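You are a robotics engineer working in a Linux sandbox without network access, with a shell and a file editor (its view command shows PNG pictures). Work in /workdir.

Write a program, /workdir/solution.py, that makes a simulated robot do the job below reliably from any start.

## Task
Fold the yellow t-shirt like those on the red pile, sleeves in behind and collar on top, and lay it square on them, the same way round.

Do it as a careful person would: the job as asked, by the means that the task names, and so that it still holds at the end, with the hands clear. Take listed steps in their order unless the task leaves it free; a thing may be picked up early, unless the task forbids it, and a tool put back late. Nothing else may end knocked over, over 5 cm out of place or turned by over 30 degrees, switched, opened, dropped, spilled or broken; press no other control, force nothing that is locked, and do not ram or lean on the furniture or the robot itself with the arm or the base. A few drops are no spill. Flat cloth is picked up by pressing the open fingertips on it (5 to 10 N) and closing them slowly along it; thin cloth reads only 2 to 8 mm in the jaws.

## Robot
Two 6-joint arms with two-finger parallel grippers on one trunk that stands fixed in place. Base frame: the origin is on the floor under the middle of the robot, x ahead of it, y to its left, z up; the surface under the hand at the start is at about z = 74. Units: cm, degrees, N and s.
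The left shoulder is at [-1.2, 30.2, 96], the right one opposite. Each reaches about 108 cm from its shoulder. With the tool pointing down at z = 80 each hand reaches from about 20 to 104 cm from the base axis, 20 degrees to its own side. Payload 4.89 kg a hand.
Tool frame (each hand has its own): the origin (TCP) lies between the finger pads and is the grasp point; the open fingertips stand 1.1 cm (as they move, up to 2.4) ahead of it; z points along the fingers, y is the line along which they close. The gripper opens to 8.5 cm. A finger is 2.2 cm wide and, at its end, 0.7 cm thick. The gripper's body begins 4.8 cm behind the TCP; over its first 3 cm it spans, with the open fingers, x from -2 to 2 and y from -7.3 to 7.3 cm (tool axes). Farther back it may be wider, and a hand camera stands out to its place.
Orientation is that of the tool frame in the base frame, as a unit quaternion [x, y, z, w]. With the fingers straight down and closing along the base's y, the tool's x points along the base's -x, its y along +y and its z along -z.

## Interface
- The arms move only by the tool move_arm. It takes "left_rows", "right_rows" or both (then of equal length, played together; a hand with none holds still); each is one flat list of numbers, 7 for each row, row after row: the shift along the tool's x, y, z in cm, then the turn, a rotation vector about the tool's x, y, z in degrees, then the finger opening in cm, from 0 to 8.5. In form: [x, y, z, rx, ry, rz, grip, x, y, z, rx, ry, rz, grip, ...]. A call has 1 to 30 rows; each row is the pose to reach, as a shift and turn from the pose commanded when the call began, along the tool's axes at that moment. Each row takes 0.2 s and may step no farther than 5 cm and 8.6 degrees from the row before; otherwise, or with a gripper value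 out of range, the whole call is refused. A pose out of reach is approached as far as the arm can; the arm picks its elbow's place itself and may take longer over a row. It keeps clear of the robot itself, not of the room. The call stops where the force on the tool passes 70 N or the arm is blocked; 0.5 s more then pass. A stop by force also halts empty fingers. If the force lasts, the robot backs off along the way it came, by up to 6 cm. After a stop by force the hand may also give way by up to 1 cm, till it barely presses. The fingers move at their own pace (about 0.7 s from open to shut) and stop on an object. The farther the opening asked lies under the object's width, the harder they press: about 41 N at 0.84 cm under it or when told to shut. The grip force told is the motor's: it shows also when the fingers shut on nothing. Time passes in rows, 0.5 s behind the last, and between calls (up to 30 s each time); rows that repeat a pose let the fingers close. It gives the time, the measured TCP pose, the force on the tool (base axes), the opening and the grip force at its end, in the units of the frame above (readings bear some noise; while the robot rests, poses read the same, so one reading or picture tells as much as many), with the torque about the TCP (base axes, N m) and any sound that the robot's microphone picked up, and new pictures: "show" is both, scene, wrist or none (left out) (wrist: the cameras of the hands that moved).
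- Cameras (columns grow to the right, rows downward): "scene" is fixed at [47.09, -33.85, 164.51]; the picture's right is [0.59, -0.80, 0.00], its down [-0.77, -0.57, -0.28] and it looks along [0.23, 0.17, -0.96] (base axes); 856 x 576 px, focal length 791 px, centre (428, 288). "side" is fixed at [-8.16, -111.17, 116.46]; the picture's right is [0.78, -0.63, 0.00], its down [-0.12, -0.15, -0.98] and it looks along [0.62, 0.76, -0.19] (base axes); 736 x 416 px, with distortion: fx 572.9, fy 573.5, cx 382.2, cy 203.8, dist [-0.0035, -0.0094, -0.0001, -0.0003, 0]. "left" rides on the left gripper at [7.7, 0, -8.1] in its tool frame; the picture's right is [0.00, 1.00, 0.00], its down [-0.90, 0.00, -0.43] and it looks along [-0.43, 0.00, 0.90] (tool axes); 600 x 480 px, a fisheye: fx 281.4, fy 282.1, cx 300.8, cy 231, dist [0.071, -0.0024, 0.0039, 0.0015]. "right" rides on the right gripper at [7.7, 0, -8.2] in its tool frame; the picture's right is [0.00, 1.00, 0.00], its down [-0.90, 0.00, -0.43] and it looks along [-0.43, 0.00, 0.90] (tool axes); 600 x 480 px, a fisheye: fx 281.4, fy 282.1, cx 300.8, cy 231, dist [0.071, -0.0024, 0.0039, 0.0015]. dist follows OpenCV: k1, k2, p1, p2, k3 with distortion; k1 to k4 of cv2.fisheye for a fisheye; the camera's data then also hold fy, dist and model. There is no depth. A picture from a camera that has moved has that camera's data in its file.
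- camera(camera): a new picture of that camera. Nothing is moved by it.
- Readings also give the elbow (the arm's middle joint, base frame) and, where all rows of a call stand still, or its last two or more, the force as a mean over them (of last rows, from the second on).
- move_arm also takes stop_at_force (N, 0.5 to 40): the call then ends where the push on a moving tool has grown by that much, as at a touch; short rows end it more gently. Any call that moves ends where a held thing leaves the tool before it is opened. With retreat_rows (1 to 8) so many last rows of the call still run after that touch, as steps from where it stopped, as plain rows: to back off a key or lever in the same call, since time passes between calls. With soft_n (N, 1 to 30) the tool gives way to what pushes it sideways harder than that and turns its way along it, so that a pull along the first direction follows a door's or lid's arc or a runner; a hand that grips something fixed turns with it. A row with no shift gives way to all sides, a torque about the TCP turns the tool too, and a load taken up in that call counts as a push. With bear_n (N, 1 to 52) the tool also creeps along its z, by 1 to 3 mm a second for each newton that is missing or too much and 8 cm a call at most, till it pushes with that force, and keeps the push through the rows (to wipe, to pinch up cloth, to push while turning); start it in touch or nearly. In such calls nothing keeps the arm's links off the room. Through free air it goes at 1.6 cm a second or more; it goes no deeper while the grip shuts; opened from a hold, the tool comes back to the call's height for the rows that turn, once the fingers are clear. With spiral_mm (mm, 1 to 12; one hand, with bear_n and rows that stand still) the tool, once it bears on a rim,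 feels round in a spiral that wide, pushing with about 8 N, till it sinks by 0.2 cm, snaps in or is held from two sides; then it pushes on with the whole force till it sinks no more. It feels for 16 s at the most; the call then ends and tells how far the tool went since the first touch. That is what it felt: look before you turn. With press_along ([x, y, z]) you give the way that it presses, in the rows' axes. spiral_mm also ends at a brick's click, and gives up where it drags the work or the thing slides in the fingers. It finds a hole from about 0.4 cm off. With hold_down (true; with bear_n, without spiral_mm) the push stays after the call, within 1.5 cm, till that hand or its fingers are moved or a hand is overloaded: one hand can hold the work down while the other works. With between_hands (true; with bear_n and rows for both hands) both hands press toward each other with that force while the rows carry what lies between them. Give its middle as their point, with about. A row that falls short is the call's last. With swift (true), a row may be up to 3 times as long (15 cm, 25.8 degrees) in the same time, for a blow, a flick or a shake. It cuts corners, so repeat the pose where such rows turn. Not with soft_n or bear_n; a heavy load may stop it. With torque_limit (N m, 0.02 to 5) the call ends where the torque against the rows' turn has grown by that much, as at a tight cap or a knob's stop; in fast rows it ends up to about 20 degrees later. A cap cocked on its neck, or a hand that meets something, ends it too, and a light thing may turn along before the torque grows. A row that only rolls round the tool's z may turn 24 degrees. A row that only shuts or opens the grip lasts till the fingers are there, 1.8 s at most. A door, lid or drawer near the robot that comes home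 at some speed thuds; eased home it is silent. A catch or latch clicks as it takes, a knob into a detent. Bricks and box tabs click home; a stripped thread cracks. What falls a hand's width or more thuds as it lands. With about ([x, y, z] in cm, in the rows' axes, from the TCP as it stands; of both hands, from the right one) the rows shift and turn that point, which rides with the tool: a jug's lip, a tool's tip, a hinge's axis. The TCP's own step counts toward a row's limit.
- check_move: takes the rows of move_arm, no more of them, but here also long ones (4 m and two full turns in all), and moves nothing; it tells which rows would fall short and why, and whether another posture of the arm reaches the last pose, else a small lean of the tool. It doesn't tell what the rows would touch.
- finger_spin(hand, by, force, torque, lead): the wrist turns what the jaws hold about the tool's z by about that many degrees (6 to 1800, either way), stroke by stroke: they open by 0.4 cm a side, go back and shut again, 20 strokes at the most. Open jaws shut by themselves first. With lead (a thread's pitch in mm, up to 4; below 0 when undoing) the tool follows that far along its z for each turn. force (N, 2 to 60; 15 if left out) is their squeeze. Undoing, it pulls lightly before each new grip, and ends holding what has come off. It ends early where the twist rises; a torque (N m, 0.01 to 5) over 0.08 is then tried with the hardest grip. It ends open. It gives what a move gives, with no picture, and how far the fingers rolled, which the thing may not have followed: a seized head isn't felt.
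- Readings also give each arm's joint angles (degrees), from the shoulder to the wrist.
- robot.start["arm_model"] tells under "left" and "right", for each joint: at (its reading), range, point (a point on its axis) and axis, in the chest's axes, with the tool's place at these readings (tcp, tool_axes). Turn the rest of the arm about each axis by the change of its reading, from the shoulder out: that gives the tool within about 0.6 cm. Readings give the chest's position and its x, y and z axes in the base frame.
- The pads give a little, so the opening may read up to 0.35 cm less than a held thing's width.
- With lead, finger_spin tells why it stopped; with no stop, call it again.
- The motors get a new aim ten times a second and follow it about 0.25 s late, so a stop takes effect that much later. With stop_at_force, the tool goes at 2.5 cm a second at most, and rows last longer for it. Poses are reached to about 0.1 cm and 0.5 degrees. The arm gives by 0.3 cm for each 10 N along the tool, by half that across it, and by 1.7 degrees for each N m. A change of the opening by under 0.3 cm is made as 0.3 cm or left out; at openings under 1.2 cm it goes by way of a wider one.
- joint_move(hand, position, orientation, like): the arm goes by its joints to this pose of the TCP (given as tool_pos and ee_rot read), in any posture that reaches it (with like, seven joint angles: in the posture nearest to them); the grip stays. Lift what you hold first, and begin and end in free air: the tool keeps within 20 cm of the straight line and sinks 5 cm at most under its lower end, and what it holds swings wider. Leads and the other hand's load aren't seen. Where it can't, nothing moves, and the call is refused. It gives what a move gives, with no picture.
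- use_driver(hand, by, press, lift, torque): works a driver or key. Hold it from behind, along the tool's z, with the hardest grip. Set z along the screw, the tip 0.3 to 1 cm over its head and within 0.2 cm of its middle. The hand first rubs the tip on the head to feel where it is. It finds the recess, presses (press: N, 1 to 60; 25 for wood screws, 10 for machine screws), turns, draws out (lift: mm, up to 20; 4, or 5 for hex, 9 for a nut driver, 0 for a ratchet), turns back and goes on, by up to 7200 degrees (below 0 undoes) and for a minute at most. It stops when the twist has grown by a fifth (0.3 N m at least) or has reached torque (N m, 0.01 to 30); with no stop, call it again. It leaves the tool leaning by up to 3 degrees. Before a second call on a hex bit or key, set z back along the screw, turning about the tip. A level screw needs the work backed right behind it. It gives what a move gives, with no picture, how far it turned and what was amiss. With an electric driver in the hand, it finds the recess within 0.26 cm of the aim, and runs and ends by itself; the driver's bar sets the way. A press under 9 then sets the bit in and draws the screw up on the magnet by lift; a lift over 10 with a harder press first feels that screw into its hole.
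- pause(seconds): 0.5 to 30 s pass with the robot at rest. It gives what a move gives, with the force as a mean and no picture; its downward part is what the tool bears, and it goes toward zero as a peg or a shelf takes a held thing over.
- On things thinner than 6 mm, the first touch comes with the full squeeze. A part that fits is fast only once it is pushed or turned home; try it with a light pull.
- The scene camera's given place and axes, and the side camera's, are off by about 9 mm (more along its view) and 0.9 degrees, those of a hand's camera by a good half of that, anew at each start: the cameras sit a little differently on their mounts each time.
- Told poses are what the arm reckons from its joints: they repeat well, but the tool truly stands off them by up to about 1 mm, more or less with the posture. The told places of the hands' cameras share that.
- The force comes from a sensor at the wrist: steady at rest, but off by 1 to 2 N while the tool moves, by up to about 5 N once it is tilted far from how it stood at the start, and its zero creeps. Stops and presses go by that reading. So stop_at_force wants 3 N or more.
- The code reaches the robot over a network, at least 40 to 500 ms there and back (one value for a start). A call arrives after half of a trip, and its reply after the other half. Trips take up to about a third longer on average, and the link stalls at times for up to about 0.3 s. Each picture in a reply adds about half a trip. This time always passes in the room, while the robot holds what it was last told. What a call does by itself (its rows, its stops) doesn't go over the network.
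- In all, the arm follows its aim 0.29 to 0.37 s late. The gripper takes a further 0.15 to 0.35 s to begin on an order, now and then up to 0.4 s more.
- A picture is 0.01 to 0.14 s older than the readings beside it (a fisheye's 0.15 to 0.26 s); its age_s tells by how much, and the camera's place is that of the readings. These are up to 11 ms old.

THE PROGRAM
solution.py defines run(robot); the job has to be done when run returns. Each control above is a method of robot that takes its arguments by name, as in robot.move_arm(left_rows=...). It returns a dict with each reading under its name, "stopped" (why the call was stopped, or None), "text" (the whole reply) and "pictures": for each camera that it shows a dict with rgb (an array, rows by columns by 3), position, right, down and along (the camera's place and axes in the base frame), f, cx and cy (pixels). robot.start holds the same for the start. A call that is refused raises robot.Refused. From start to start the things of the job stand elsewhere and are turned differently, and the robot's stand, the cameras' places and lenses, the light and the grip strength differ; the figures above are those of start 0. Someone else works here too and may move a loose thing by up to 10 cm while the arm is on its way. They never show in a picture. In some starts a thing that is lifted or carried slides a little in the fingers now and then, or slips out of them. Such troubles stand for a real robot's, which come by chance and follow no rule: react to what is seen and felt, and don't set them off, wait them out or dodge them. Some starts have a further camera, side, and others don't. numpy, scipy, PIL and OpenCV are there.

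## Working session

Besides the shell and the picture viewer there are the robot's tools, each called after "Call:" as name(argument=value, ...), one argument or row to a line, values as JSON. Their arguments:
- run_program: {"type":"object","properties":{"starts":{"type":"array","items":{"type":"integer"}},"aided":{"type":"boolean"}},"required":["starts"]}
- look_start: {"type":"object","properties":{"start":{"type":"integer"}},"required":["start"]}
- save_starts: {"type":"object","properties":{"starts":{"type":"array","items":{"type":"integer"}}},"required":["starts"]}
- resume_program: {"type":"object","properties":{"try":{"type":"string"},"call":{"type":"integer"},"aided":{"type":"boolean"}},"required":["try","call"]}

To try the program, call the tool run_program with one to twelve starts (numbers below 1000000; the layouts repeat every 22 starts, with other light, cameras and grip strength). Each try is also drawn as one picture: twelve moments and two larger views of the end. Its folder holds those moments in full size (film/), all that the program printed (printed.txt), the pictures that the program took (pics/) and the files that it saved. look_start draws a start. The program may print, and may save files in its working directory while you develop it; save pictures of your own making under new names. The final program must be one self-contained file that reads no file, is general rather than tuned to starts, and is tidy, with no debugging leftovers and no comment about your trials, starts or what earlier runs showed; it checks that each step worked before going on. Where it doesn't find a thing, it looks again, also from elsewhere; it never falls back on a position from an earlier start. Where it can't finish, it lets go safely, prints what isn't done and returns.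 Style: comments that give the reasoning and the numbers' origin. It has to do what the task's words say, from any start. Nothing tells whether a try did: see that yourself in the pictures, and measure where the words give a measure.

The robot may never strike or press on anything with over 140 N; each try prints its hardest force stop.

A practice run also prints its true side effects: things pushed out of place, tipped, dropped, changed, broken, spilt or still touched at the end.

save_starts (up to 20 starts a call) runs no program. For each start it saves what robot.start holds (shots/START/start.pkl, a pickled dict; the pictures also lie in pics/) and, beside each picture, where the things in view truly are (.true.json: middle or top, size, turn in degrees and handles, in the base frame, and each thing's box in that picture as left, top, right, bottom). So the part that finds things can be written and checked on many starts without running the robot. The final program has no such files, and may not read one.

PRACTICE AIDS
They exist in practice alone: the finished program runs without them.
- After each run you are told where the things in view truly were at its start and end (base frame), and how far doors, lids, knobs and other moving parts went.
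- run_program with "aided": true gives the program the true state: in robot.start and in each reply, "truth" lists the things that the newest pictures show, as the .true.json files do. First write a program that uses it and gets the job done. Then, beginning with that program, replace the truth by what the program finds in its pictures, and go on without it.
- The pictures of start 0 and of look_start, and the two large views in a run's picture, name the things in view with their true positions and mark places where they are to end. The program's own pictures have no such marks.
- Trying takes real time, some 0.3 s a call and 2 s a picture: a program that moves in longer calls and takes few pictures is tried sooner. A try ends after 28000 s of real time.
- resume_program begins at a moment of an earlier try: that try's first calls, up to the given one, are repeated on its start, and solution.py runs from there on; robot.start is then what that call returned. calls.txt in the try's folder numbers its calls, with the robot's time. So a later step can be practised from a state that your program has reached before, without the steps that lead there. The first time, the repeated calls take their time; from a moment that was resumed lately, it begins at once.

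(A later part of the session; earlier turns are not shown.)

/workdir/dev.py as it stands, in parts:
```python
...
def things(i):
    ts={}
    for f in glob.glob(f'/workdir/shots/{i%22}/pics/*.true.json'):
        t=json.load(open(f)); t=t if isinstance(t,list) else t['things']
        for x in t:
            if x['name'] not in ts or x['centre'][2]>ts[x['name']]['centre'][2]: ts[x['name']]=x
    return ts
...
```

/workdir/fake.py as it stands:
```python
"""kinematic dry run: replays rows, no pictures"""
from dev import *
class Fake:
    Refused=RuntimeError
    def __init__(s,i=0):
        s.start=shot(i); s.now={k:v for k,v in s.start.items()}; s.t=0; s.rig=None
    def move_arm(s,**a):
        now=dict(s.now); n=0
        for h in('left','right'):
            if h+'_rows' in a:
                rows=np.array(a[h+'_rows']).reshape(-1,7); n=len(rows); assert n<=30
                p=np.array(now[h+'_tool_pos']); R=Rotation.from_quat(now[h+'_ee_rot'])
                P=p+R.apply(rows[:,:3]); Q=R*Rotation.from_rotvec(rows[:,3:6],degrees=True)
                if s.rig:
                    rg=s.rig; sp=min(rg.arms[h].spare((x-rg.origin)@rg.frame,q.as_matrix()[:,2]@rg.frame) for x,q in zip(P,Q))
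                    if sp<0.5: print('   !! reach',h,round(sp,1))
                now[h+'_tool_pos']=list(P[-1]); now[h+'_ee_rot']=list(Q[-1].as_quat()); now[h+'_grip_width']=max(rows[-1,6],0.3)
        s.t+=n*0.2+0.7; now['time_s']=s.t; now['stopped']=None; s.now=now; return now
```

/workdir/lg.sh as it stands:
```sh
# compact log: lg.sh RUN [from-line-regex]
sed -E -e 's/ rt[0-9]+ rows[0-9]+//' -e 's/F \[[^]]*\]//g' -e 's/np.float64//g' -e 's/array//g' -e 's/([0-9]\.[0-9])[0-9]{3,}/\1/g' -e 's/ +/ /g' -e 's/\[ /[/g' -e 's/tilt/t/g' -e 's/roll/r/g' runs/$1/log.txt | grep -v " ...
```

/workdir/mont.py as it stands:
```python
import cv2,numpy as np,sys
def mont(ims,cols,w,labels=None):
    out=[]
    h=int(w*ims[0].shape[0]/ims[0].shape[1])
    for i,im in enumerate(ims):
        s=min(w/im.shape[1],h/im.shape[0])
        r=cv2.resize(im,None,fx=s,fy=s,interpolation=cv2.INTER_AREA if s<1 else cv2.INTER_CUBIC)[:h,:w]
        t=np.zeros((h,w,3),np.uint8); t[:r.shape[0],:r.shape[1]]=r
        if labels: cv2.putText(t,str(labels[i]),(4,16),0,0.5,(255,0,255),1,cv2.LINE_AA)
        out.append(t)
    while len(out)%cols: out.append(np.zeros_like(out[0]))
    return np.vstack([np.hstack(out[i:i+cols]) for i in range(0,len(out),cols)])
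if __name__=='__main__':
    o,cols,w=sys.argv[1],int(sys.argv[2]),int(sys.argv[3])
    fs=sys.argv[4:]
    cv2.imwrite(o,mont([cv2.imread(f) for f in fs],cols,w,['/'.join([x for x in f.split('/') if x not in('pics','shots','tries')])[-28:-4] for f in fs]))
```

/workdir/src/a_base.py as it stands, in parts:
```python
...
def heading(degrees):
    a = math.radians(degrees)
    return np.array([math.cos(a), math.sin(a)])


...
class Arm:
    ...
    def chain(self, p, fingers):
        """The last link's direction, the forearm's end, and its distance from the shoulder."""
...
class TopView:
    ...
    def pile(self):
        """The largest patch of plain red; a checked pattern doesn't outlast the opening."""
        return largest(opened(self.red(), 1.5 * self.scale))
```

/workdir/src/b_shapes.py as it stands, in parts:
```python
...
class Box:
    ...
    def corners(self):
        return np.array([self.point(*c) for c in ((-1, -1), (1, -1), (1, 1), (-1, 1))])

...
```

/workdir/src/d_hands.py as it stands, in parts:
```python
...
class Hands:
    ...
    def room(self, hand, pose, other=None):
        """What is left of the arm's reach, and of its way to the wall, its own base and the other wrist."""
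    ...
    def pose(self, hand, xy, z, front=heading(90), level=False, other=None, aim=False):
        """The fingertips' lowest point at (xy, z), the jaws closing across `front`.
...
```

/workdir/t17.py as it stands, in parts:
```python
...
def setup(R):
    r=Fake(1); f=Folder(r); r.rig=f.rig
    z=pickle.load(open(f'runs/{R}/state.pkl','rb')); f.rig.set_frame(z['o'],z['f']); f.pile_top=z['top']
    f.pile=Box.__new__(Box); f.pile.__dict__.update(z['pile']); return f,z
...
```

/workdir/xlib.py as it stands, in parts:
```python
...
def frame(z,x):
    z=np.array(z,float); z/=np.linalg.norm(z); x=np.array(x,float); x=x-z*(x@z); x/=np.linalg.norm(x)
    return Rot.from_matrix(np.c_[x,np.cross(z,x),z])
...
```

```bash
cd /workdir; python3 idn.py 049_start104 049_start105 049_start106 049_start107; sh lg.sh 049_start107 330 | tail -n +30 | head -60
```

```text
== 049_start104
t46.2 layout [15.5 -8. ] 68.2 3.5 {-1: (27.7), 1: (28.9)} {-1: (12.4), 1: (11.0)} False 349.0
t79.8 trail R= hemB20 cufC22 | tip [40.3 27.6] cufD1 hemA8 | len 33.5 w 0.37
t111.0 trail R= cufD1 neck21 | tip [33.1 12.7] hemB2 cufC13 | len 48.7 w 0.37
t129.4    third L= hemB2 cufC29 | [('cufC7', (11, 15)), ('cufC1', (18, 16)), ('neck6', (14, 40))]
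t147.6 TROUBLE the shirt slipped from the left hand
t167.0 layout [ 18.1 -14.2] 52.6 5.4 {-1: (17.6), 1: (28.7)} {-1: (17.5), 1: (7.4)} False 432.5
t196.6 trail R= cufD2 hemA21 | tip [21.9 27.3] cufC2 hemB21 | len 44.2 w 0.37
t211.2 trail R= cufD2 hemA21 | tip [30.5  8.8] hemB1 cufC20 | len 44.4 w 0.32
t229.2    third L= hemB2 cufC28 | [('cufC1', (17, 17)), ('neck6', (11, 40))]
t256.0 trail R= cufC0 neck20 | tip [33.5 13. ] hemA1 cufD17 | len 48.2 w 0.32
t277.5    third L= hemA2 cufD26 | [('cufD1', (15, 16)), ('neck5', (11, 39))]
t301.8 layout [23.   1.9] 84.9 0.7 {-1: (8.4), 1: (9.4)} {-1: (24.3), 1: (25.3)} True 1289.8
t330.9 layout [25.4  3.7] 85.9 0.3 {-1: (1.3), 1: (2.1)} {-1: (25.4), 1: (26.6)} False 1674.9
t353.5 layout [32.3  3.3] 85.1 {-1: (0.6)} {-1: (25.3)} {'left': (10.0), 'right': (9.5)} {'left': (9.2), 'right': (9.8)}
== 049_start105
t38.5 layout [12.6 -6.4] 57.4 5.4 {-1: (28.6), 1: (28.4)} {-1: (11.0), 1: (13.2)} False 348.5
t65.8 trail R= neck4 cufD17 | tip [33.3 22.8] hemB2 hemA5 | len 40.4 w 0.44
t78.5 trail R= neck4 cufD17 | tip [29.1  7.6] hemB2 hemA3 | len 42.3 w 0.44
t97.7    third L= hemB0 hemA9 | []
t135.8 trail R= cufC4 neck20 | tip [33.6 25.5] hemA7 hemB11 | len 38.1 w 0.52
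t148.3 trail R= cufC4 neck20 | tip [20.2 11.3] hemA10 cufD12 | len 41.5 w 0.48
t163.2    third L= hemA10 hemB18 | [('hemB7', (12, 14)), ('cufD2', (19, 18))]
t189.4 trail R= cufD0 neck21 | tip [27.8 14.7] hemB1 cufC16 | len 49.2 w 0.41
t205.3    third L= hemB2 cufC27 | [('cufC1', (16, 16)), ('neck6', (13, 38))]
t227.5 layout [25.5  2.4] 85.8 0.7 {-1: (7.4), 1: (13.1)} {-1: (26.5), 1: (24.1)} False 1349.7
t254.8 layout [23.3 -0.4] 83.5 0.7 {-1: (3.9), 1: (7.6)} {-1: (26.6), 1: (26.8)} False 1534.6
t282.1 layout [23.8 -0. ] 84.1 0.8 {-1: (2.4), 1: (4.9)} {-1: (26.3), 1: (26.3)} False 1588.8
t296.5 TROUBLE the shirt slipped from the left hand
t313.4 layout [ 28.4 -21.4] 80.1 2.7 {-1: (26.4), 1: (28.9)} {-1: (17.9), 1: (14.0)} False 437.4
t338.3 trail R= cufD0 neck24 | tip [31.  11.1] hemB1 cufC6 | len 50.6 w 0.41
t357.2    third L= hemB2 hemA15 | [('cufC10', (11, 12)), ('cufC1', (20, 14)), ('neck6', (14, 38))]
t379.6 layout [25.1  1.3] 84.8 0.6 {-1: (9.1), 1: (9.8)} {-1: (26.7), 1: (25.3)} False 1312.9
t407.0 layout [25.5  1.4] 86.6 0.6 {-1: (4.1), 1: (5.5)} {-1: (26.6), 1: (26.4)} False 1517.0
t433.0 layout [25.  3.] 84.6 0.5 {-1: (1.9), 1: (2.3)} {-1: (25.7), 1: (25.8)} True 1620.0
t459.2 layout [25.3  3.3] 86.4 1.0 {-1: (1.6), 1: (5.8)} {-1: (25.8), 1: (27.4)} False 1610.2
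t482.8 layout [23.  -3.9] 96.3 3.3 {-1: (8.3), 1: (8.9)} {-1: (15.8), 1: (24.0)} True 1181.5
t506.1 trail R= cufC3 neck16 | tip [32.3 13.2] hemA1 cufD7 | len 48.6 w 0.48
t525.6    third L= hemA2 cufD9 | [('hemB1', (10, 20))]
t551.8 trail R= hemB1 hemA24 | tip [26.3 17.7] cufD2 neck9 | len 47.9 w 0.30
t564.9 trail R= hemB2 hemA24 | tip [22.4 13.1] cufD2 neck10 | len 48.3 w 0.30
t584.2    third L= cufD1 neck22 | [('neck4', (14, 15)), ('cufC1', (17, 40))]
t607.8 trail R= cufC2 neck23 | tip [31.5 15.5] cufD1 hemA6 | len 46.9 w 0.37
t623.3    third L= cufD1 hemA27 | [('hemA1', (19, 11)), ('hemB0', (15, 45))]
== 049_start106
t42.9 layout [ 7.9 -7.8] 53.3 5.7 {-1: (29.0), 1: (28.8)} {-1: (10.5), 1: (13.1)} False 344.4
t75.3 trail R= hemB20 neck22 | tip [37.2 31.1] cufD0 hemA9 | len 31.7 w 0.35
t106.2 trail R= cufD1 neck23 | tip [30.4  9.9] hemB2 cufC17 | len 52.0 w 0.29
t126.6    third L= hemB2 hemA28 | [('cufC9', (10, 15)), ('cufC1', (19, 17)), ('neck5', (12, 41))]
t143.8 TROUBLE the shirt slipped from the left hand
t162.6 layout [ 24.1 -16.2] 64.4 7.1 {-1: (19.7), 1: (27.0)} {-1: (12.1), 1: (7.9)} False 405.6
t189.3 trail R= neck3 cufD20 | tip [42.1 10.2] hemB1 hemA12 | len 47.8 w 0.33
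t207.3    third L= hemB2 hemA24 | [('hemA1', (16, 12))]
t234.7 layout [22.6  4.7] 72.0 4.3 {-1: (7.1), 1: (5.9)} {-1: (22.5), 1: (19.4)} True 1490.0
t260.6 trail R= cufC1 neck22 | tip [28.1 15.3] hemA1 cufD12 | len 48.7 w 0.33
t277.0    third L= hemA1 hemB29 | [('hemB8', (10, 15)), ('cufD1', (18, 17)), ('neck5', (12, 40))]
t301.0 layout [26.6  2.9] 87.5 2.4 {-1: (6.9), 1: (6.6)} {-1: (25.7), 1: (25.3)} True 1406.9
t329.1 layout [26.   3.6] 87.0 0.5 {-1: (0.4), 1: (1.1)} {-1: (26.2), 1: (26.6)} False 1691.8
t350.7 layout [33.7  2.4] 87.0 {-1: (0.3)} {-1: (26.0)} {'left': (9.6), 'right': (9.2)} {'left': (9.2), 'right': (9.8)}
== 049_start107
t42.5 layout [-2.6  0.4] 43.5 5.8 {-1: (29.3), 1: (29.3)} {-1: (10.1), 1: (13.3)} False 338.4
t72.9 trail R= cufD1 neck21 | tip [26.6 11. ] hemB1 cufC14 | len 53.4 w 0.27
t88.8    third L= hemB1 hemA27 | [('cufC1', (20, 17)), ('neck6', (13, 40))]
t106.3 TROUBLE stopped in row 23 (right hand): the arm was blocked; the commanded pose is now the measured one
t110.8 TROUBLE stopped in row 3 (right hand): the arm was blocked; the commanded pose is now the measured one
t122.9 layout [20.9  1.9] 62.2 5.5 {-1: (7.1), 1: (9.5)} {-1: (9.3), 1: (11.4)} False 1006.6
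t148.8 trail R= hemB0 hemA29 | tip [36.1  7.1] cufD1 neck14 | len 52.5 w 0.23
t164.7    third L= cufD2 neck21 | [('neck5', (14, 16)), ('cufC1', (17, 40))]
t194.7 trail R= cufC1 neck25 | tip [25.2 16.9] hemA3 cufD12 | len 49.4 w 0.44
t210.8    third L= hemA3 hemB24 | [('cufD9', (9, 7)), ('cufD1', (18, 9)), ('neck5', (12, 32))]
t231.9 TROUBLE an arm fell short of its aim
t233.8 TROUBLE stopped in row 3 (right hand): the arm was blocked; the commanded pose is now the measured one
t235.2 TROUBLE an arm fell short of its aim
t236.7 TROUBLE an arm fell short of its aim
t243.8 layout [24.9 -3. ] 85.9 0.8 {-1: (7.8), 1: (12.2)} {-1: (23.8), 1: (21.1)} True 1218.1
t249.2 TROUBLE stopped in row 17 (right hand): the arm was blocked; the commanded pose is now the measured one
t251.9 TROUBLE an arm fell short of its aim
t253.3 TROUBLE an arm fell short of its aim
t255.6 TROUBLE an arm fell short of its aim
t257.4 TROUBLE stopped in row 3 (right hand): the arm was blocked; the commanded pose is now the measured one
t266.5 layout [25.1 -2.7] 86.4 0.7 {-1: (7.7), 1: (12.0)} {-1: (23.6), 1: (20.6)} True 1206.1
t271.9 TROUBLE stopped in row 17 (right hand): the arm was blocked; the commanded pose is now the measured one
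t274.6 TROUBLE an arm fell short of its aim
t276.0 TROUBLE an arm fell short of its aim
t278.5 TROUBLE an arm fell short of its aim
t280.0 TROUBLE an arm fell short of its aim
t282.0 TROUBLE stopped in row 3 (right hand): the arm was blocked; the commanded pose is now the measured one
t283.5 TROUBLE an arm fell short of its aim
t285.8 TROUBLE an arm fell short of its aim
t295.3 layout [24.6 -2.7] 85.9 0.7 {-1: (7.5), 1: (12.1)} {-1: (23.7), 1: (20.5)} True 1203.5
t300.7 TROUBLE stopped in row 17 (right hand): the arm was blocked; the commanded pose is now the measured one
t67.3 l [36. -33.9 26. ] t0 r-9 w8.53 r [24. 3.6 62.8] t26 r6 w0.27 
t72.9 l [29.9 5.4 24.3] t14 r-9 w8.53 r [53.5 54.6 15.4] t5 r-15 w0.27 
trail [26.6 11. ] [-0.7 -0.8] 84.5 53.4
t77.4 l [27.4 12. 0.5] t24 r-36 w0.17 r [53.5 54.6 15.4] t6 r-15 w0.27 
t81.3 l [37.1 1.6 42.1] t23 r-4 w0.17 r [46.1 52.9 42.5] t30 r-13 w0.27 
t85.7 l [15.9 1.5 14.1] t9 r-16 w0.17 r [25.1 53.1 14.7] t39 r-28 w8.53 
t88.8 l [15.9 1.5 14.1] t9 r-16 w0.17 r [44. 26. 34.] t0 r-29 w8.53 
third [(([38.8, 14.7]), 73, ([20.2, 17. ])), (([36.1, 38.7]), 52, ([13.4, 40.2]))]
t94.4 l [15.9 1.5 14.2] t9 r-16 w0.17 r [37.7 16. 0.2] t0 r-122 w0.32 
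t100.8 l [50. 13.9 48. ] t60 r15 w0.17 r [60. 48.3 53.6] t26 r-9 w0.27 
t106.3 l [13. 5.9 3. ] t19 r-17 w0.17 r [6.4 41. 3.3] t63 r-55 w0.27 stopped in row 23 (right hand): the arm was blocked; the commanded pose is now the measured one
 SHORT right [7. 39.6 4.1] [8. 39.6 4.4] right hand out of reach, approached as far as the arm can: row 23 (row 23: joint 3 at its end (1 is at the shoulder); short by 0.7 cm and 8.0 degrees) | left joints allow a turn about the tool's z of: [150.0, -190.0] | right joints allow a turn about the tool's z of: [120.0, -230.0] | the
TROUBLE stopped in row 23 (right hand): the arm was blocked; the commanded pose is now the measured one 
t108.9 l [13. 5.9 11.4] t20 r-22 w2.48 r [6.3 41. 3.4] t63 r-55 w0.27 
 TEXT the right forearm leant on something, up to 5 N | stops so far: 1
t110.8 l [14.5 3. 12.5] t19 r-21 w2.44 r [6.2 41.1 7.8] t72 r-55 w0.27 stopped in row 3 (right hand): the arm was blocked; the commanded pose is now the measured one
 SHORT left [36. -34. 28.4] [15.1 2.4 14.7] right hand out of reach, approached as far as the arm can: row 2 (row 2: joint 3 at its end (1 is at the shoulder); short by 0.7 cm and 5.0 degrees) | left joints allow a turn about the tool's z of: [150.0, -190.0] | right joints allow a turn about the tool's z of: [120.0, -230.0] | th
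 SHORT right [18. 10. 5.4] [8. 39.6 8.5] right hand out of reach, approached as far as the arm can: row 2 (row 2: joint 3 at its end (1 is at the shoulder); short by 0.7 cm and 5.0 degrees) | left joints allow a turn about the tool's z of: [150.0, -190.0] | right joints allow a turn about the tool's z of: [120.0, -230.0] | the r
TROUBLE stopped in row 3 (right hand): the arm was blocked; the commanded pose is now the measured one 
t112.8 l [14.5 3. 20.7] t15 r-24 w2.48 r [6.2 41.1 7.8] t72 r-55 w0.27 
 TEXT the right forearm leant on something, up to 49 N | stops so far: 2
t117.1 l [36. -33.8 26.1] t0 r-8 w2.48 r [18.1 10. 2.1] t0 r-52 w0.27 
 TEXT the right forearm leant on something, up to 60 N | stops so far: 2
t119.4 l [36. -33.8 26. ] t0 r-9 w2.48 r [18.1 10.1 10.2] t0 r-52 w2.48 
 TEXT stops so far: 2
t122.9 l [36. -34. 26.] t0 r-9 w8.53 r [38.7 22.6 49.7] t5 r-34 w8.53 
 TEXT stops so far: 2
follow [454.5 433.6] [-0.5 -0.2]
layout [20.9 1.9] 62.2 5.5 {-1: (7.1), 1: (9.5)} {-1: (9.3), 1: (11.4)} False 1006.64
t125.3 l [36. -34. 26.] t0 r-9 w8.53 r [28.2 20.8 44.7] t8 r-42 w8.53 
 TEXT stops so far: 2
t127.3 l [36. -34. 26.] t0 r-8 w8.53 r [40.4 23.4 45.4] t3 r-33 w8.53 
 TEXT stops so far: 2
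tips [(([9.5, 5.8, -0.4]), 94), (([48.5, 41.4, 0.5]), 73), (([42. , 5.4, -0. ]), 69), (([47.9, 32.3, -0.2]), 68), (([11.3, 22.8, 0.9]), 57)]
t132.7 l [35.9 -34. 26. ] t0 r-9 w8.53 r [7.4 2.6 16. ] t2 r74 w8.53 
 TEXT stops so far: 2
t136.7 l [36. -34.1 26. ] t0 r-9 w8.53 r [10.7 7.1 0.3] t0 r78 w0.23 
 TEXT stops so far: 2
t143.2 l [36. -33.9 25.9] t0 r-8 w8.53 r [24. 3.7 62.7] t26 r6 w0.23 
 TEXT stops so far: 2
t148.8 l [30. 5.5 24.4] t15 r-9 w8.53 r [53.2 54.5 15. ] t5 r-15 w0.23 
 TEXT stops so far: 2
trail [36.1 7.1] [0.1 -1. ] 75.5 52.5
t153.3 l [36.1 8.3 0.3] t12 r2 w0.32 r [53.1 54.5 15. ] t5 r-15 w0.23 
 TEXT stops so far: 2
t157.2 l [36.9 2.4 42.1] t23 r-5 w0.32 r [46.1 53. 42.6] t30 r-13 w0.23 
 TEXT stops so far: 2
t161.6 l [16. 2.2 14.2] t9 r-16 w0.32 r [25. 53.1 14.6] t38 r-28 w8.48 
 TEXT stops so far: 2
t164.7 l [16. 2.3 14.2] t9 r-16 w0.32 r [44. 25.9 34. ] t0 r-29 w8.48 
 TEXT stops so far: 2
third [(([32.5, 15.2]), 43, ([14.1, 15.6])), (([39.6, 38.3]), 63, ([17.1, 39.6]))]
t166.6 l [18. 5.3 3.6] t9 r-15 w0.32 r [44. 25.9 34. ] t0 r-29 w8.48 
 TEXT stops so far: 2
t168.9 l [17.9 5.3 11.9] t11 r-16 w2.52 r [44. 25.9 34. ] t0 r-29 w8.48 
 TEXT stops so far: 2
t172.6 l [36.1 -34. 25.9] t0 r-8 w8.53 r [43. 40.6 16. ] t0 r-80 w8.48 
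 TEXT stops so far: 2
t180.7 l [36.1 -34. 25.9] t0 r-8 w8.53 r [39.1 37.6 0.2] t0 r-84 w0.44 
 TEXT stops so far: 2
```

```bash
cd /workdir && python3 - <<'EOF'
import glob,cv2,re
from mont import mont
ims=[];lab=[]
for r in ('104','105','106','107'):
    R=f'runs/049_start{r}'
    fs=[f for f in sorted(glob.glob(R+'/top*.png')) if cv2.imread(f).shape[:2]==(360,520)]
    print(r,[f[-6:-4] for f in fs])
EOF
grep -B3 -A1 'slipped' runs/049_start10[456]/log.txt | grep -v truth | sed -E 's/^runs.049_//' | cut -c1-520
```

```text
104 ['07', '08', '09', '13', '14', '19', '22', '23', '24', '25', '26', '27']
105 ['07', '13', '14', '15', '18', '21', '22', '23', '24', '25', '29', '30', '31', '32', '33', '34', '38', '42', '45']
106 ['07', '08', '09', '13', '14', '18', '19', '23', '24', '25', '26', '27', '28']
107 ['07', '12', '13', '17', '20', '21', '22', '23']
start104/log.txt-t147.6 rt602 rows21 l [12.5  6.1  2.9] tilt14 roll-10 w0.12 F [1.3 0.6 0.1] r [ 5.2 41.   3.1] tilt26 roll-41 w0.23 F [2.2 0.3 1.3] 
start104/log.txt:TROUBLE the shirt slipped from the left hand 
start104/log.txt-t150.2 rt617 rows5 l [12.6  6.1 11.1] tilt14 roll-10 w2.53 F [0.4 0.3 0.3] r [ 5.2 41.   3.1] tilt26 roll-41 w0.23 F [2.1 0.6 1.5] 
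--
start105/log.txt-   SHORT right [60.2 47.4 56.6] [55.7 46.9 57.2] left joints allow a turn about the tool's z of: [180.0, -160.0] | right joints allow a turn about the tool's z of: [160.0, -180.0] | stopped in row 18 (left hand): the held thing left the tool; the commanded pose is now the measured one
start105/log.txt-   SHORT left [49.5 12.2 49.4] [47.  11.5 49.3] left joints allow a turn about the tool's z of: [180.0, -160.0] | right joints allow a turn about the tool's z of: [160.0, -180.0] | stopped in row 18 (left hand): the held thing left the tool; the commanded pose is now the measured one
start105/log.txt:TROUBLE the shirt slipped from the left hand 
start105/log.txt-t299.0 rt1906 rows6 l [47.4 13.2 56.5] tilt56 roll37 w2.48 F [-1.2  2.3 -2. ] r [55.4 47.5 54.8] tilt17 roll-7 w0.30 F [-0.2  1.3 -0.9] 
--
start106/log.txt-t143.8 rt664 rows21 l [12.5  6.   2.8] tilt14 roll-11 w0.11 F [ 0.6 -0.4  0.6] r [ 5.3 41.2  2.9] tilt27 roll-41 w0.33 F [1.2 0.8 0.5] 
start106/log.txt:TROUBLE the shirt slipped from the left hand 
start106/log.txt-t146.2 rt681 rows5 l [12.5  6.  11.1] tilt15 roll-11 w2.53 F [-0.1 -0.4 -0.2] r [ 5.3 41.1  2.8] tilt27 roll-41 w0.33 F [1.  0.8 0.6] 
```

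```bash
cd /workdir && ls shots | wc -l; python3 - <<'EOF'
from dev import *
print(things(19).keys())
for k,v in things(19).items(): print(k,{a:b for a,b in v.items() if a in('centre','size','turn','top_z')})
EOF
for r in runs/*; do [ -f $r/frame.npz ] && echo $r; done | wc -l; python3 - <<'EOF'
import glob,numpy as np,re
np.set_printoptions(precision=1,suppress=True)
seen={}
for f in sorted(glob.glob('/workdir/runs/*/frame.npz')):
    s=int(re.search(r'start(\d+)',f)[1]); z=np.load(f); seen[s]=z
for s in sorted(seen,key=lambda s:(s%22,s)):
    z=seen[s]; print(s%22,s,z['o'],round(np.degrees(np.arctan2(z['f'][1,0],z['f'][0,0])),1),'R',((np.array([-1.2,-30.2,96])-z['o'])@z['f']),'L',((np.array([-1.2,30.2,96])-z['o'])@z['f']))
EOF
```

```text
24
dict_keys(['yellow t-shirt', 'folded red t-shirt'])
yellow t-shirt {'centre': [89.0, -34.2, 76.6], 'top_z': 82.0}
folded red t-shirt {'centre': [57.7, -75.5, 77.1], 'size': [21.5, 24.4, 2.1]}
80
0 0 [82.5  2.7 74. ] -134.7 R [ 82.3 -36.3  22. ] L [ 39.4 -78.8  22. ]
0 44 [82.1  1.2 73.9] -135.1 R [ 81.1 -36.5  22.1] L [ 38.5 -79.3  22.1]
1 1 [82.7  1.3 74. ] -136.2 R [ 82.3 -35.3  22. ] L [ 40.5 -78.9  22. ]
1 23 [81.4  0.6 74. ] -135.4 R [ 80.4 -36.1  22. ] L [ 37.9 -79.1  22. ]
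1 45 [83.2  2.5 73.9] -135.7 R [ 83.2 -35.6  22.1] L [ 41.  -78.8  22.1]
1 67 [81.6  1.5 74. ] -135.0 R [ 81.  -36.1  22. ] L [ 38.3 -78.8  22. ]
2 2 [87.1  4.  74. ] -136.1 R [ 87.3 -36.7  22. ] L [ 45.4 -80.2  22. ]
2 46 [85.1  4.7 74. ] -135.0 R [ 85.7 -36.3  22. ] L [ 43.1 -79.1  22. ]
3 3 [82.5  1.8 74. ] -135.1 R [ 81.9 -36.5  22. ] L [ 39.3 -79.3  22. ]
3 25 [82.6  1.2 73.9] -135.1 R [ 81.5 -36.9  22.1] L [ 38.9 -79.7  22.1]
4 4 [82.9  1.8 74. ] -135.0 R [ 82.1 -36.8  22. ] L [ 39.4 -79.5  22. ]
4 48 [82.2  1.  74. ] -134.3 R [ 80.6 -37.8  22. ] L [ 37.4 -80.1  22. ]
4 70 [81.9  1.6 74. ] -135.2 R [ 81.4 -36.1  22. ] L [ 38.8 -78.9  22. ]
5 5 [81.6  1.6 74. ] -135.0 R [ 81.  -36.1  22. ] L [ 38.2 -78.8  22. ]
5 27 [81.3  2.  74. ] -134.8 R [ 80.9 -35.9  22. ] L [ 38.1 -78.5  22. ]
5 49 [82.5  1.5 74. ] -135.7 R [ 82.  -35.8  22. ] L [ 39.8 -79.   22. ]
6 6 [82.8  1.8 74. ] -135.7 R [ 82.4 -35.8  22. ] L [ 40.3 -79.   22. ]
6 50 [81.8  1.3 74.1] -135.5 R [ 81.2 -35.7  21.9] L [ 38.9 -78.8  21.9]
7 7 [82.   1.7 74. ] -135.0 R [ 81.4 -36.3  22. ] L [ 38.7 -79.   22. ]
8 8 [82.3  1.  74. ] -135.1 R [ 81.2 -36.9  22. ] L [ 38.5 -79.7  22. ]
9 9 [89.4  1.2 74. ] -135.2 R [ 86.4 -41.6  22. ] L [ 43.9 -84.4  22. ]
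10 10 [82.7  0.7 74. ] -136.1 R [ 81.9 -35.9  22. ] L [ 40.  -79.4  22. ]
10 32 [81.3  1.6 74. ] -134.8 R [ 80.7 -36.   22. ] L [ 37.9 -78.6  22. ]
11 11 [81.9  1.7 74. ] -135.7 R [ 81.8 -35.2  22. ] L [ 39.6 -78.5  22. ]
12 12 [79.1 -2.2 74. ] -135.4 R [ 76.8 -36.5  22. ] L [ 34.4 -79.5  22. ]
12 100 [79.2 -2.9 74. ] -135.9 R [ 76.7 -36.4  22. ] L [ 34.6 -79.7  22. ]
13 101 [82.   1.4 74. ] -134.6 R [ 80.9 -37.1  22. ] L [ 37.9 -79.5  22. ]
14 102 [89.2  1.7 74. ] -135.9 R [ 87.1 -40.1  22. ] L [ 45.  -83.5  22. ]
15 103 [78.  -1.4 74. ] -135.0 R [ 76.4 -35.7  22. ] L [ 33.7 -78.4  22. ]
16 104 [81.2  1.1 73.9] -134.5 R [ 80.  -36.9  22.1] L [ 36.9 -79.2  22.1]
17 105 [81.7  0.9 74. ] -135.7 R [ 81.1 -35.7  22. ] L [ 38.9 -78.9  22. ]
18 106 [81.9  1.  74. ] -134.8 R [ 80.7 -36.9  22. ] L [ 37.9 -79.5  22. ]
19 107 [90.   2.8 74. ] -134.6 R [ 87.5 -41.8  22. ] L [ 44.5 -84.2  22. ]
```

```bash
cd /workdir && cat > t19.py <<'EOF'
from t17 import *
for R in ('042_start67','048_start102','049_start107'):
    f,z=setup(R); a=f.rig.right
    print(R,a.base,f.rig.left.base,a.upper,a.fore,a.hand,a.link,a.offset,'pile',f.pile.centre,f.pile.corners()[:,0].min())
    for xy,zz in (((5.2,41),2.5),((7.2,41),2.5),((9.2,41),2.5),((9.2,39),2.5),((5.2,41),7),((12,42),5)):
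        p=f.pose('right',xy,zz,heading(95)); print('  ',xy,zz,'tilt',round(math.degrees(math.acos(-p[5]))),'room',round(f.room('right',p),1),'end',a.chain(p[:3],p[3:6])[1])
EOF
python3 t19.py; sh lg.sh 048_start102 120 | sed -n '/^t13[0-9]/,/^t20/p' | grep '^t'; grep -h '^pile' runs/*start9/log.txt | head -2
```

```text
042_start67 [ 84.24 -22.71  21.98] [ 24.86 -82.12  21.98] 42.50004702383351 39.204549609777686 24.20392855314526 9.994825995941738 13.392213708670008 pile [78.29 17.59] 66.74845856316675
   (5.2, 41) 2.5 tilt 27 room 0.7 end [30.51 35.89 22.21]
   (7.2, 41) 2.5 tilt 21 room 0.1 end [30.76 36.91 24.18]
   (9.2, 41) 2.5 tilt 18 room 0.4 end [31.81 37.32 25.08]
   (9.2, 39) 2.5 tilt 15 room 0.5 end [30.93 36.42 25.92]
   (5.2, 41) 7 tilt 27 room 0.6 end [30.51 35.89 26.71]
   (12, 42) 5 tilt 15 room 0.5 end [33.61 38.5  28.42]
048_start102 [ 90.14 -26.64  22.  ] [ 31.66 -86.95  22.  ] 42.50004702383351 39.204549609777686 24.20392855314526 9.994825995941738 13.392213708670008 pile [67.82 33.48] 54.24050075453961
   (5.2, 41) 2.5 tilt 60 room -0.4 end [36.51 31.97  8.13]
   (7.2, 41) 2.5 tilt 48 room 0.3 end [36.98 32.46 13.73]
   (9.2, 41) 2.5 tilt 39 room 0.2 end [37.25 33.28 17.62]
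   (9.2, 39) 2.5 tilt 36 room 0.7 end [36.72 32.15 18.84]
   (5.2, 41) 7 tilt 57 room 0.1 end [36.23 32.11 14.06]
   (12, 42) 5 tilt 33 room 0.1 end [38.55 34.63 22.51]
049_start107 [ 90.86 -28.42  21.99] [ 31.03 -87.38  21.99] 42.50004702383351 39.204549609777686 24.20392855314526 9.994825995941738 13.392213708670008 pile [78.65 31.95] 66.41994134124896
   (5.2, 41) 2.5 tilt 60 room -2.1 end [36.41 31.74  8.12]
   (7.2, 41) 2.5 tilt 60 room -0.6 end [38.32 31.34  8.13]
   (9.2, 41) 2.5 tilt 48 room 0.1 end [38.8  31.85 13.73]
   (9.2, 39) 2.5 tilt 42 room 0.4 end [37.89 31.   16.36]
   (5.2, 41) 7 tilt 63 room -1.4 end [36.63 31.65 11.18]
   (12, 42) 5 tilt 39 room 0.0 end [39.78 33.37 20.12]
t134.8 l [15.9 3.9 14.4] t12 r-18 w0.32 r [34.8 17.8 0.2] t0 r-131 w0.32 
t141.1 l [50. 14.3 47.8] t59 r15 w0.29 r [59.7 48.4 53.6] t23 r-8 w0.29 
t146.6 l [12.3 5.9 3.1] t21 r-17 w0.29 r [5.3 40.9 3.3] t59 r-60 w0.29 
t149.5 l [12.3 5.8 11.5] t23 r-23 w2.48 r [5.3 41. 12.2] t54 r-76 w2.48 
t153.4 l [36. -26. 26.1] t0 r-8 w8.48 r [35. 26. 50.3] t11 r-36 w8.51 
t164.1 l [40.8 8.2 0.5] t12 r-4 w0.43 r [49.4 38.3 0.2] t0 r-24 w0.32 
t168.8 l [35.5 5.1 0.8] t3 r-9 w0.40 r [31.8 38.3 0.8] t0 r-35 w0.32 
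t171.9 l [30.2 5.3 8.8] t5 r-12 w2.52 r [26.4 38.5 8.7] t2 r-38 w2.52 
t175.6 l [36.1 -26. 26.1] t0 r-8 w8.51 r [35. 25.8 50.2] t12 r-36 w8.51 
t186.7 l [17.2 7. 0.6] t15 r0 w0.40 r [9.8 39.5 0.8] t36 r-6 w0.36 
t190.4 l [27.4 6. 0.8] t5 r5 w0.36 r [35. 37.8 1. ] t0 r5 w0.36 
t194.3 l [32.8 5.7 8.8] t6 r8 w2.48 r [40.4 37.5 8.8] t0 r8 w2.45 
t197.8 l [35.9 -26.1 26. ] t0 r-8 w8.51 r [35.1 26. 50.2] t11 r-36 w8.51 
t209.4 l [24.8 7.4 1.1] t36 r-100 w0.23 r [38.2 7.5 1.1] t45 r45 w0.76 
```

```bash
cd /workdir && python3 - <<'EOF'
import glob,cv2
from mont import mont
L=[('104',22),('104',23),('104',24),('105',21),('105',22),('105',23),('105',24),('105',30),('105',31),('105',32),('105',33),('105',34),('106',23),('106',24),('106',25)]
ims=[cv2.resize(cv2.imread(f'runs/049_start{r}/top{i:02d}.png')[30:,:330],(320,320),interpolation=cv2.INTER_CUBIC) for r,i in L]
cv2.imwrite('v/a.png',mont(ims,5,320,[f'{r} {i}' for r,i in L]))
EOF
```

```text
(no output)
```

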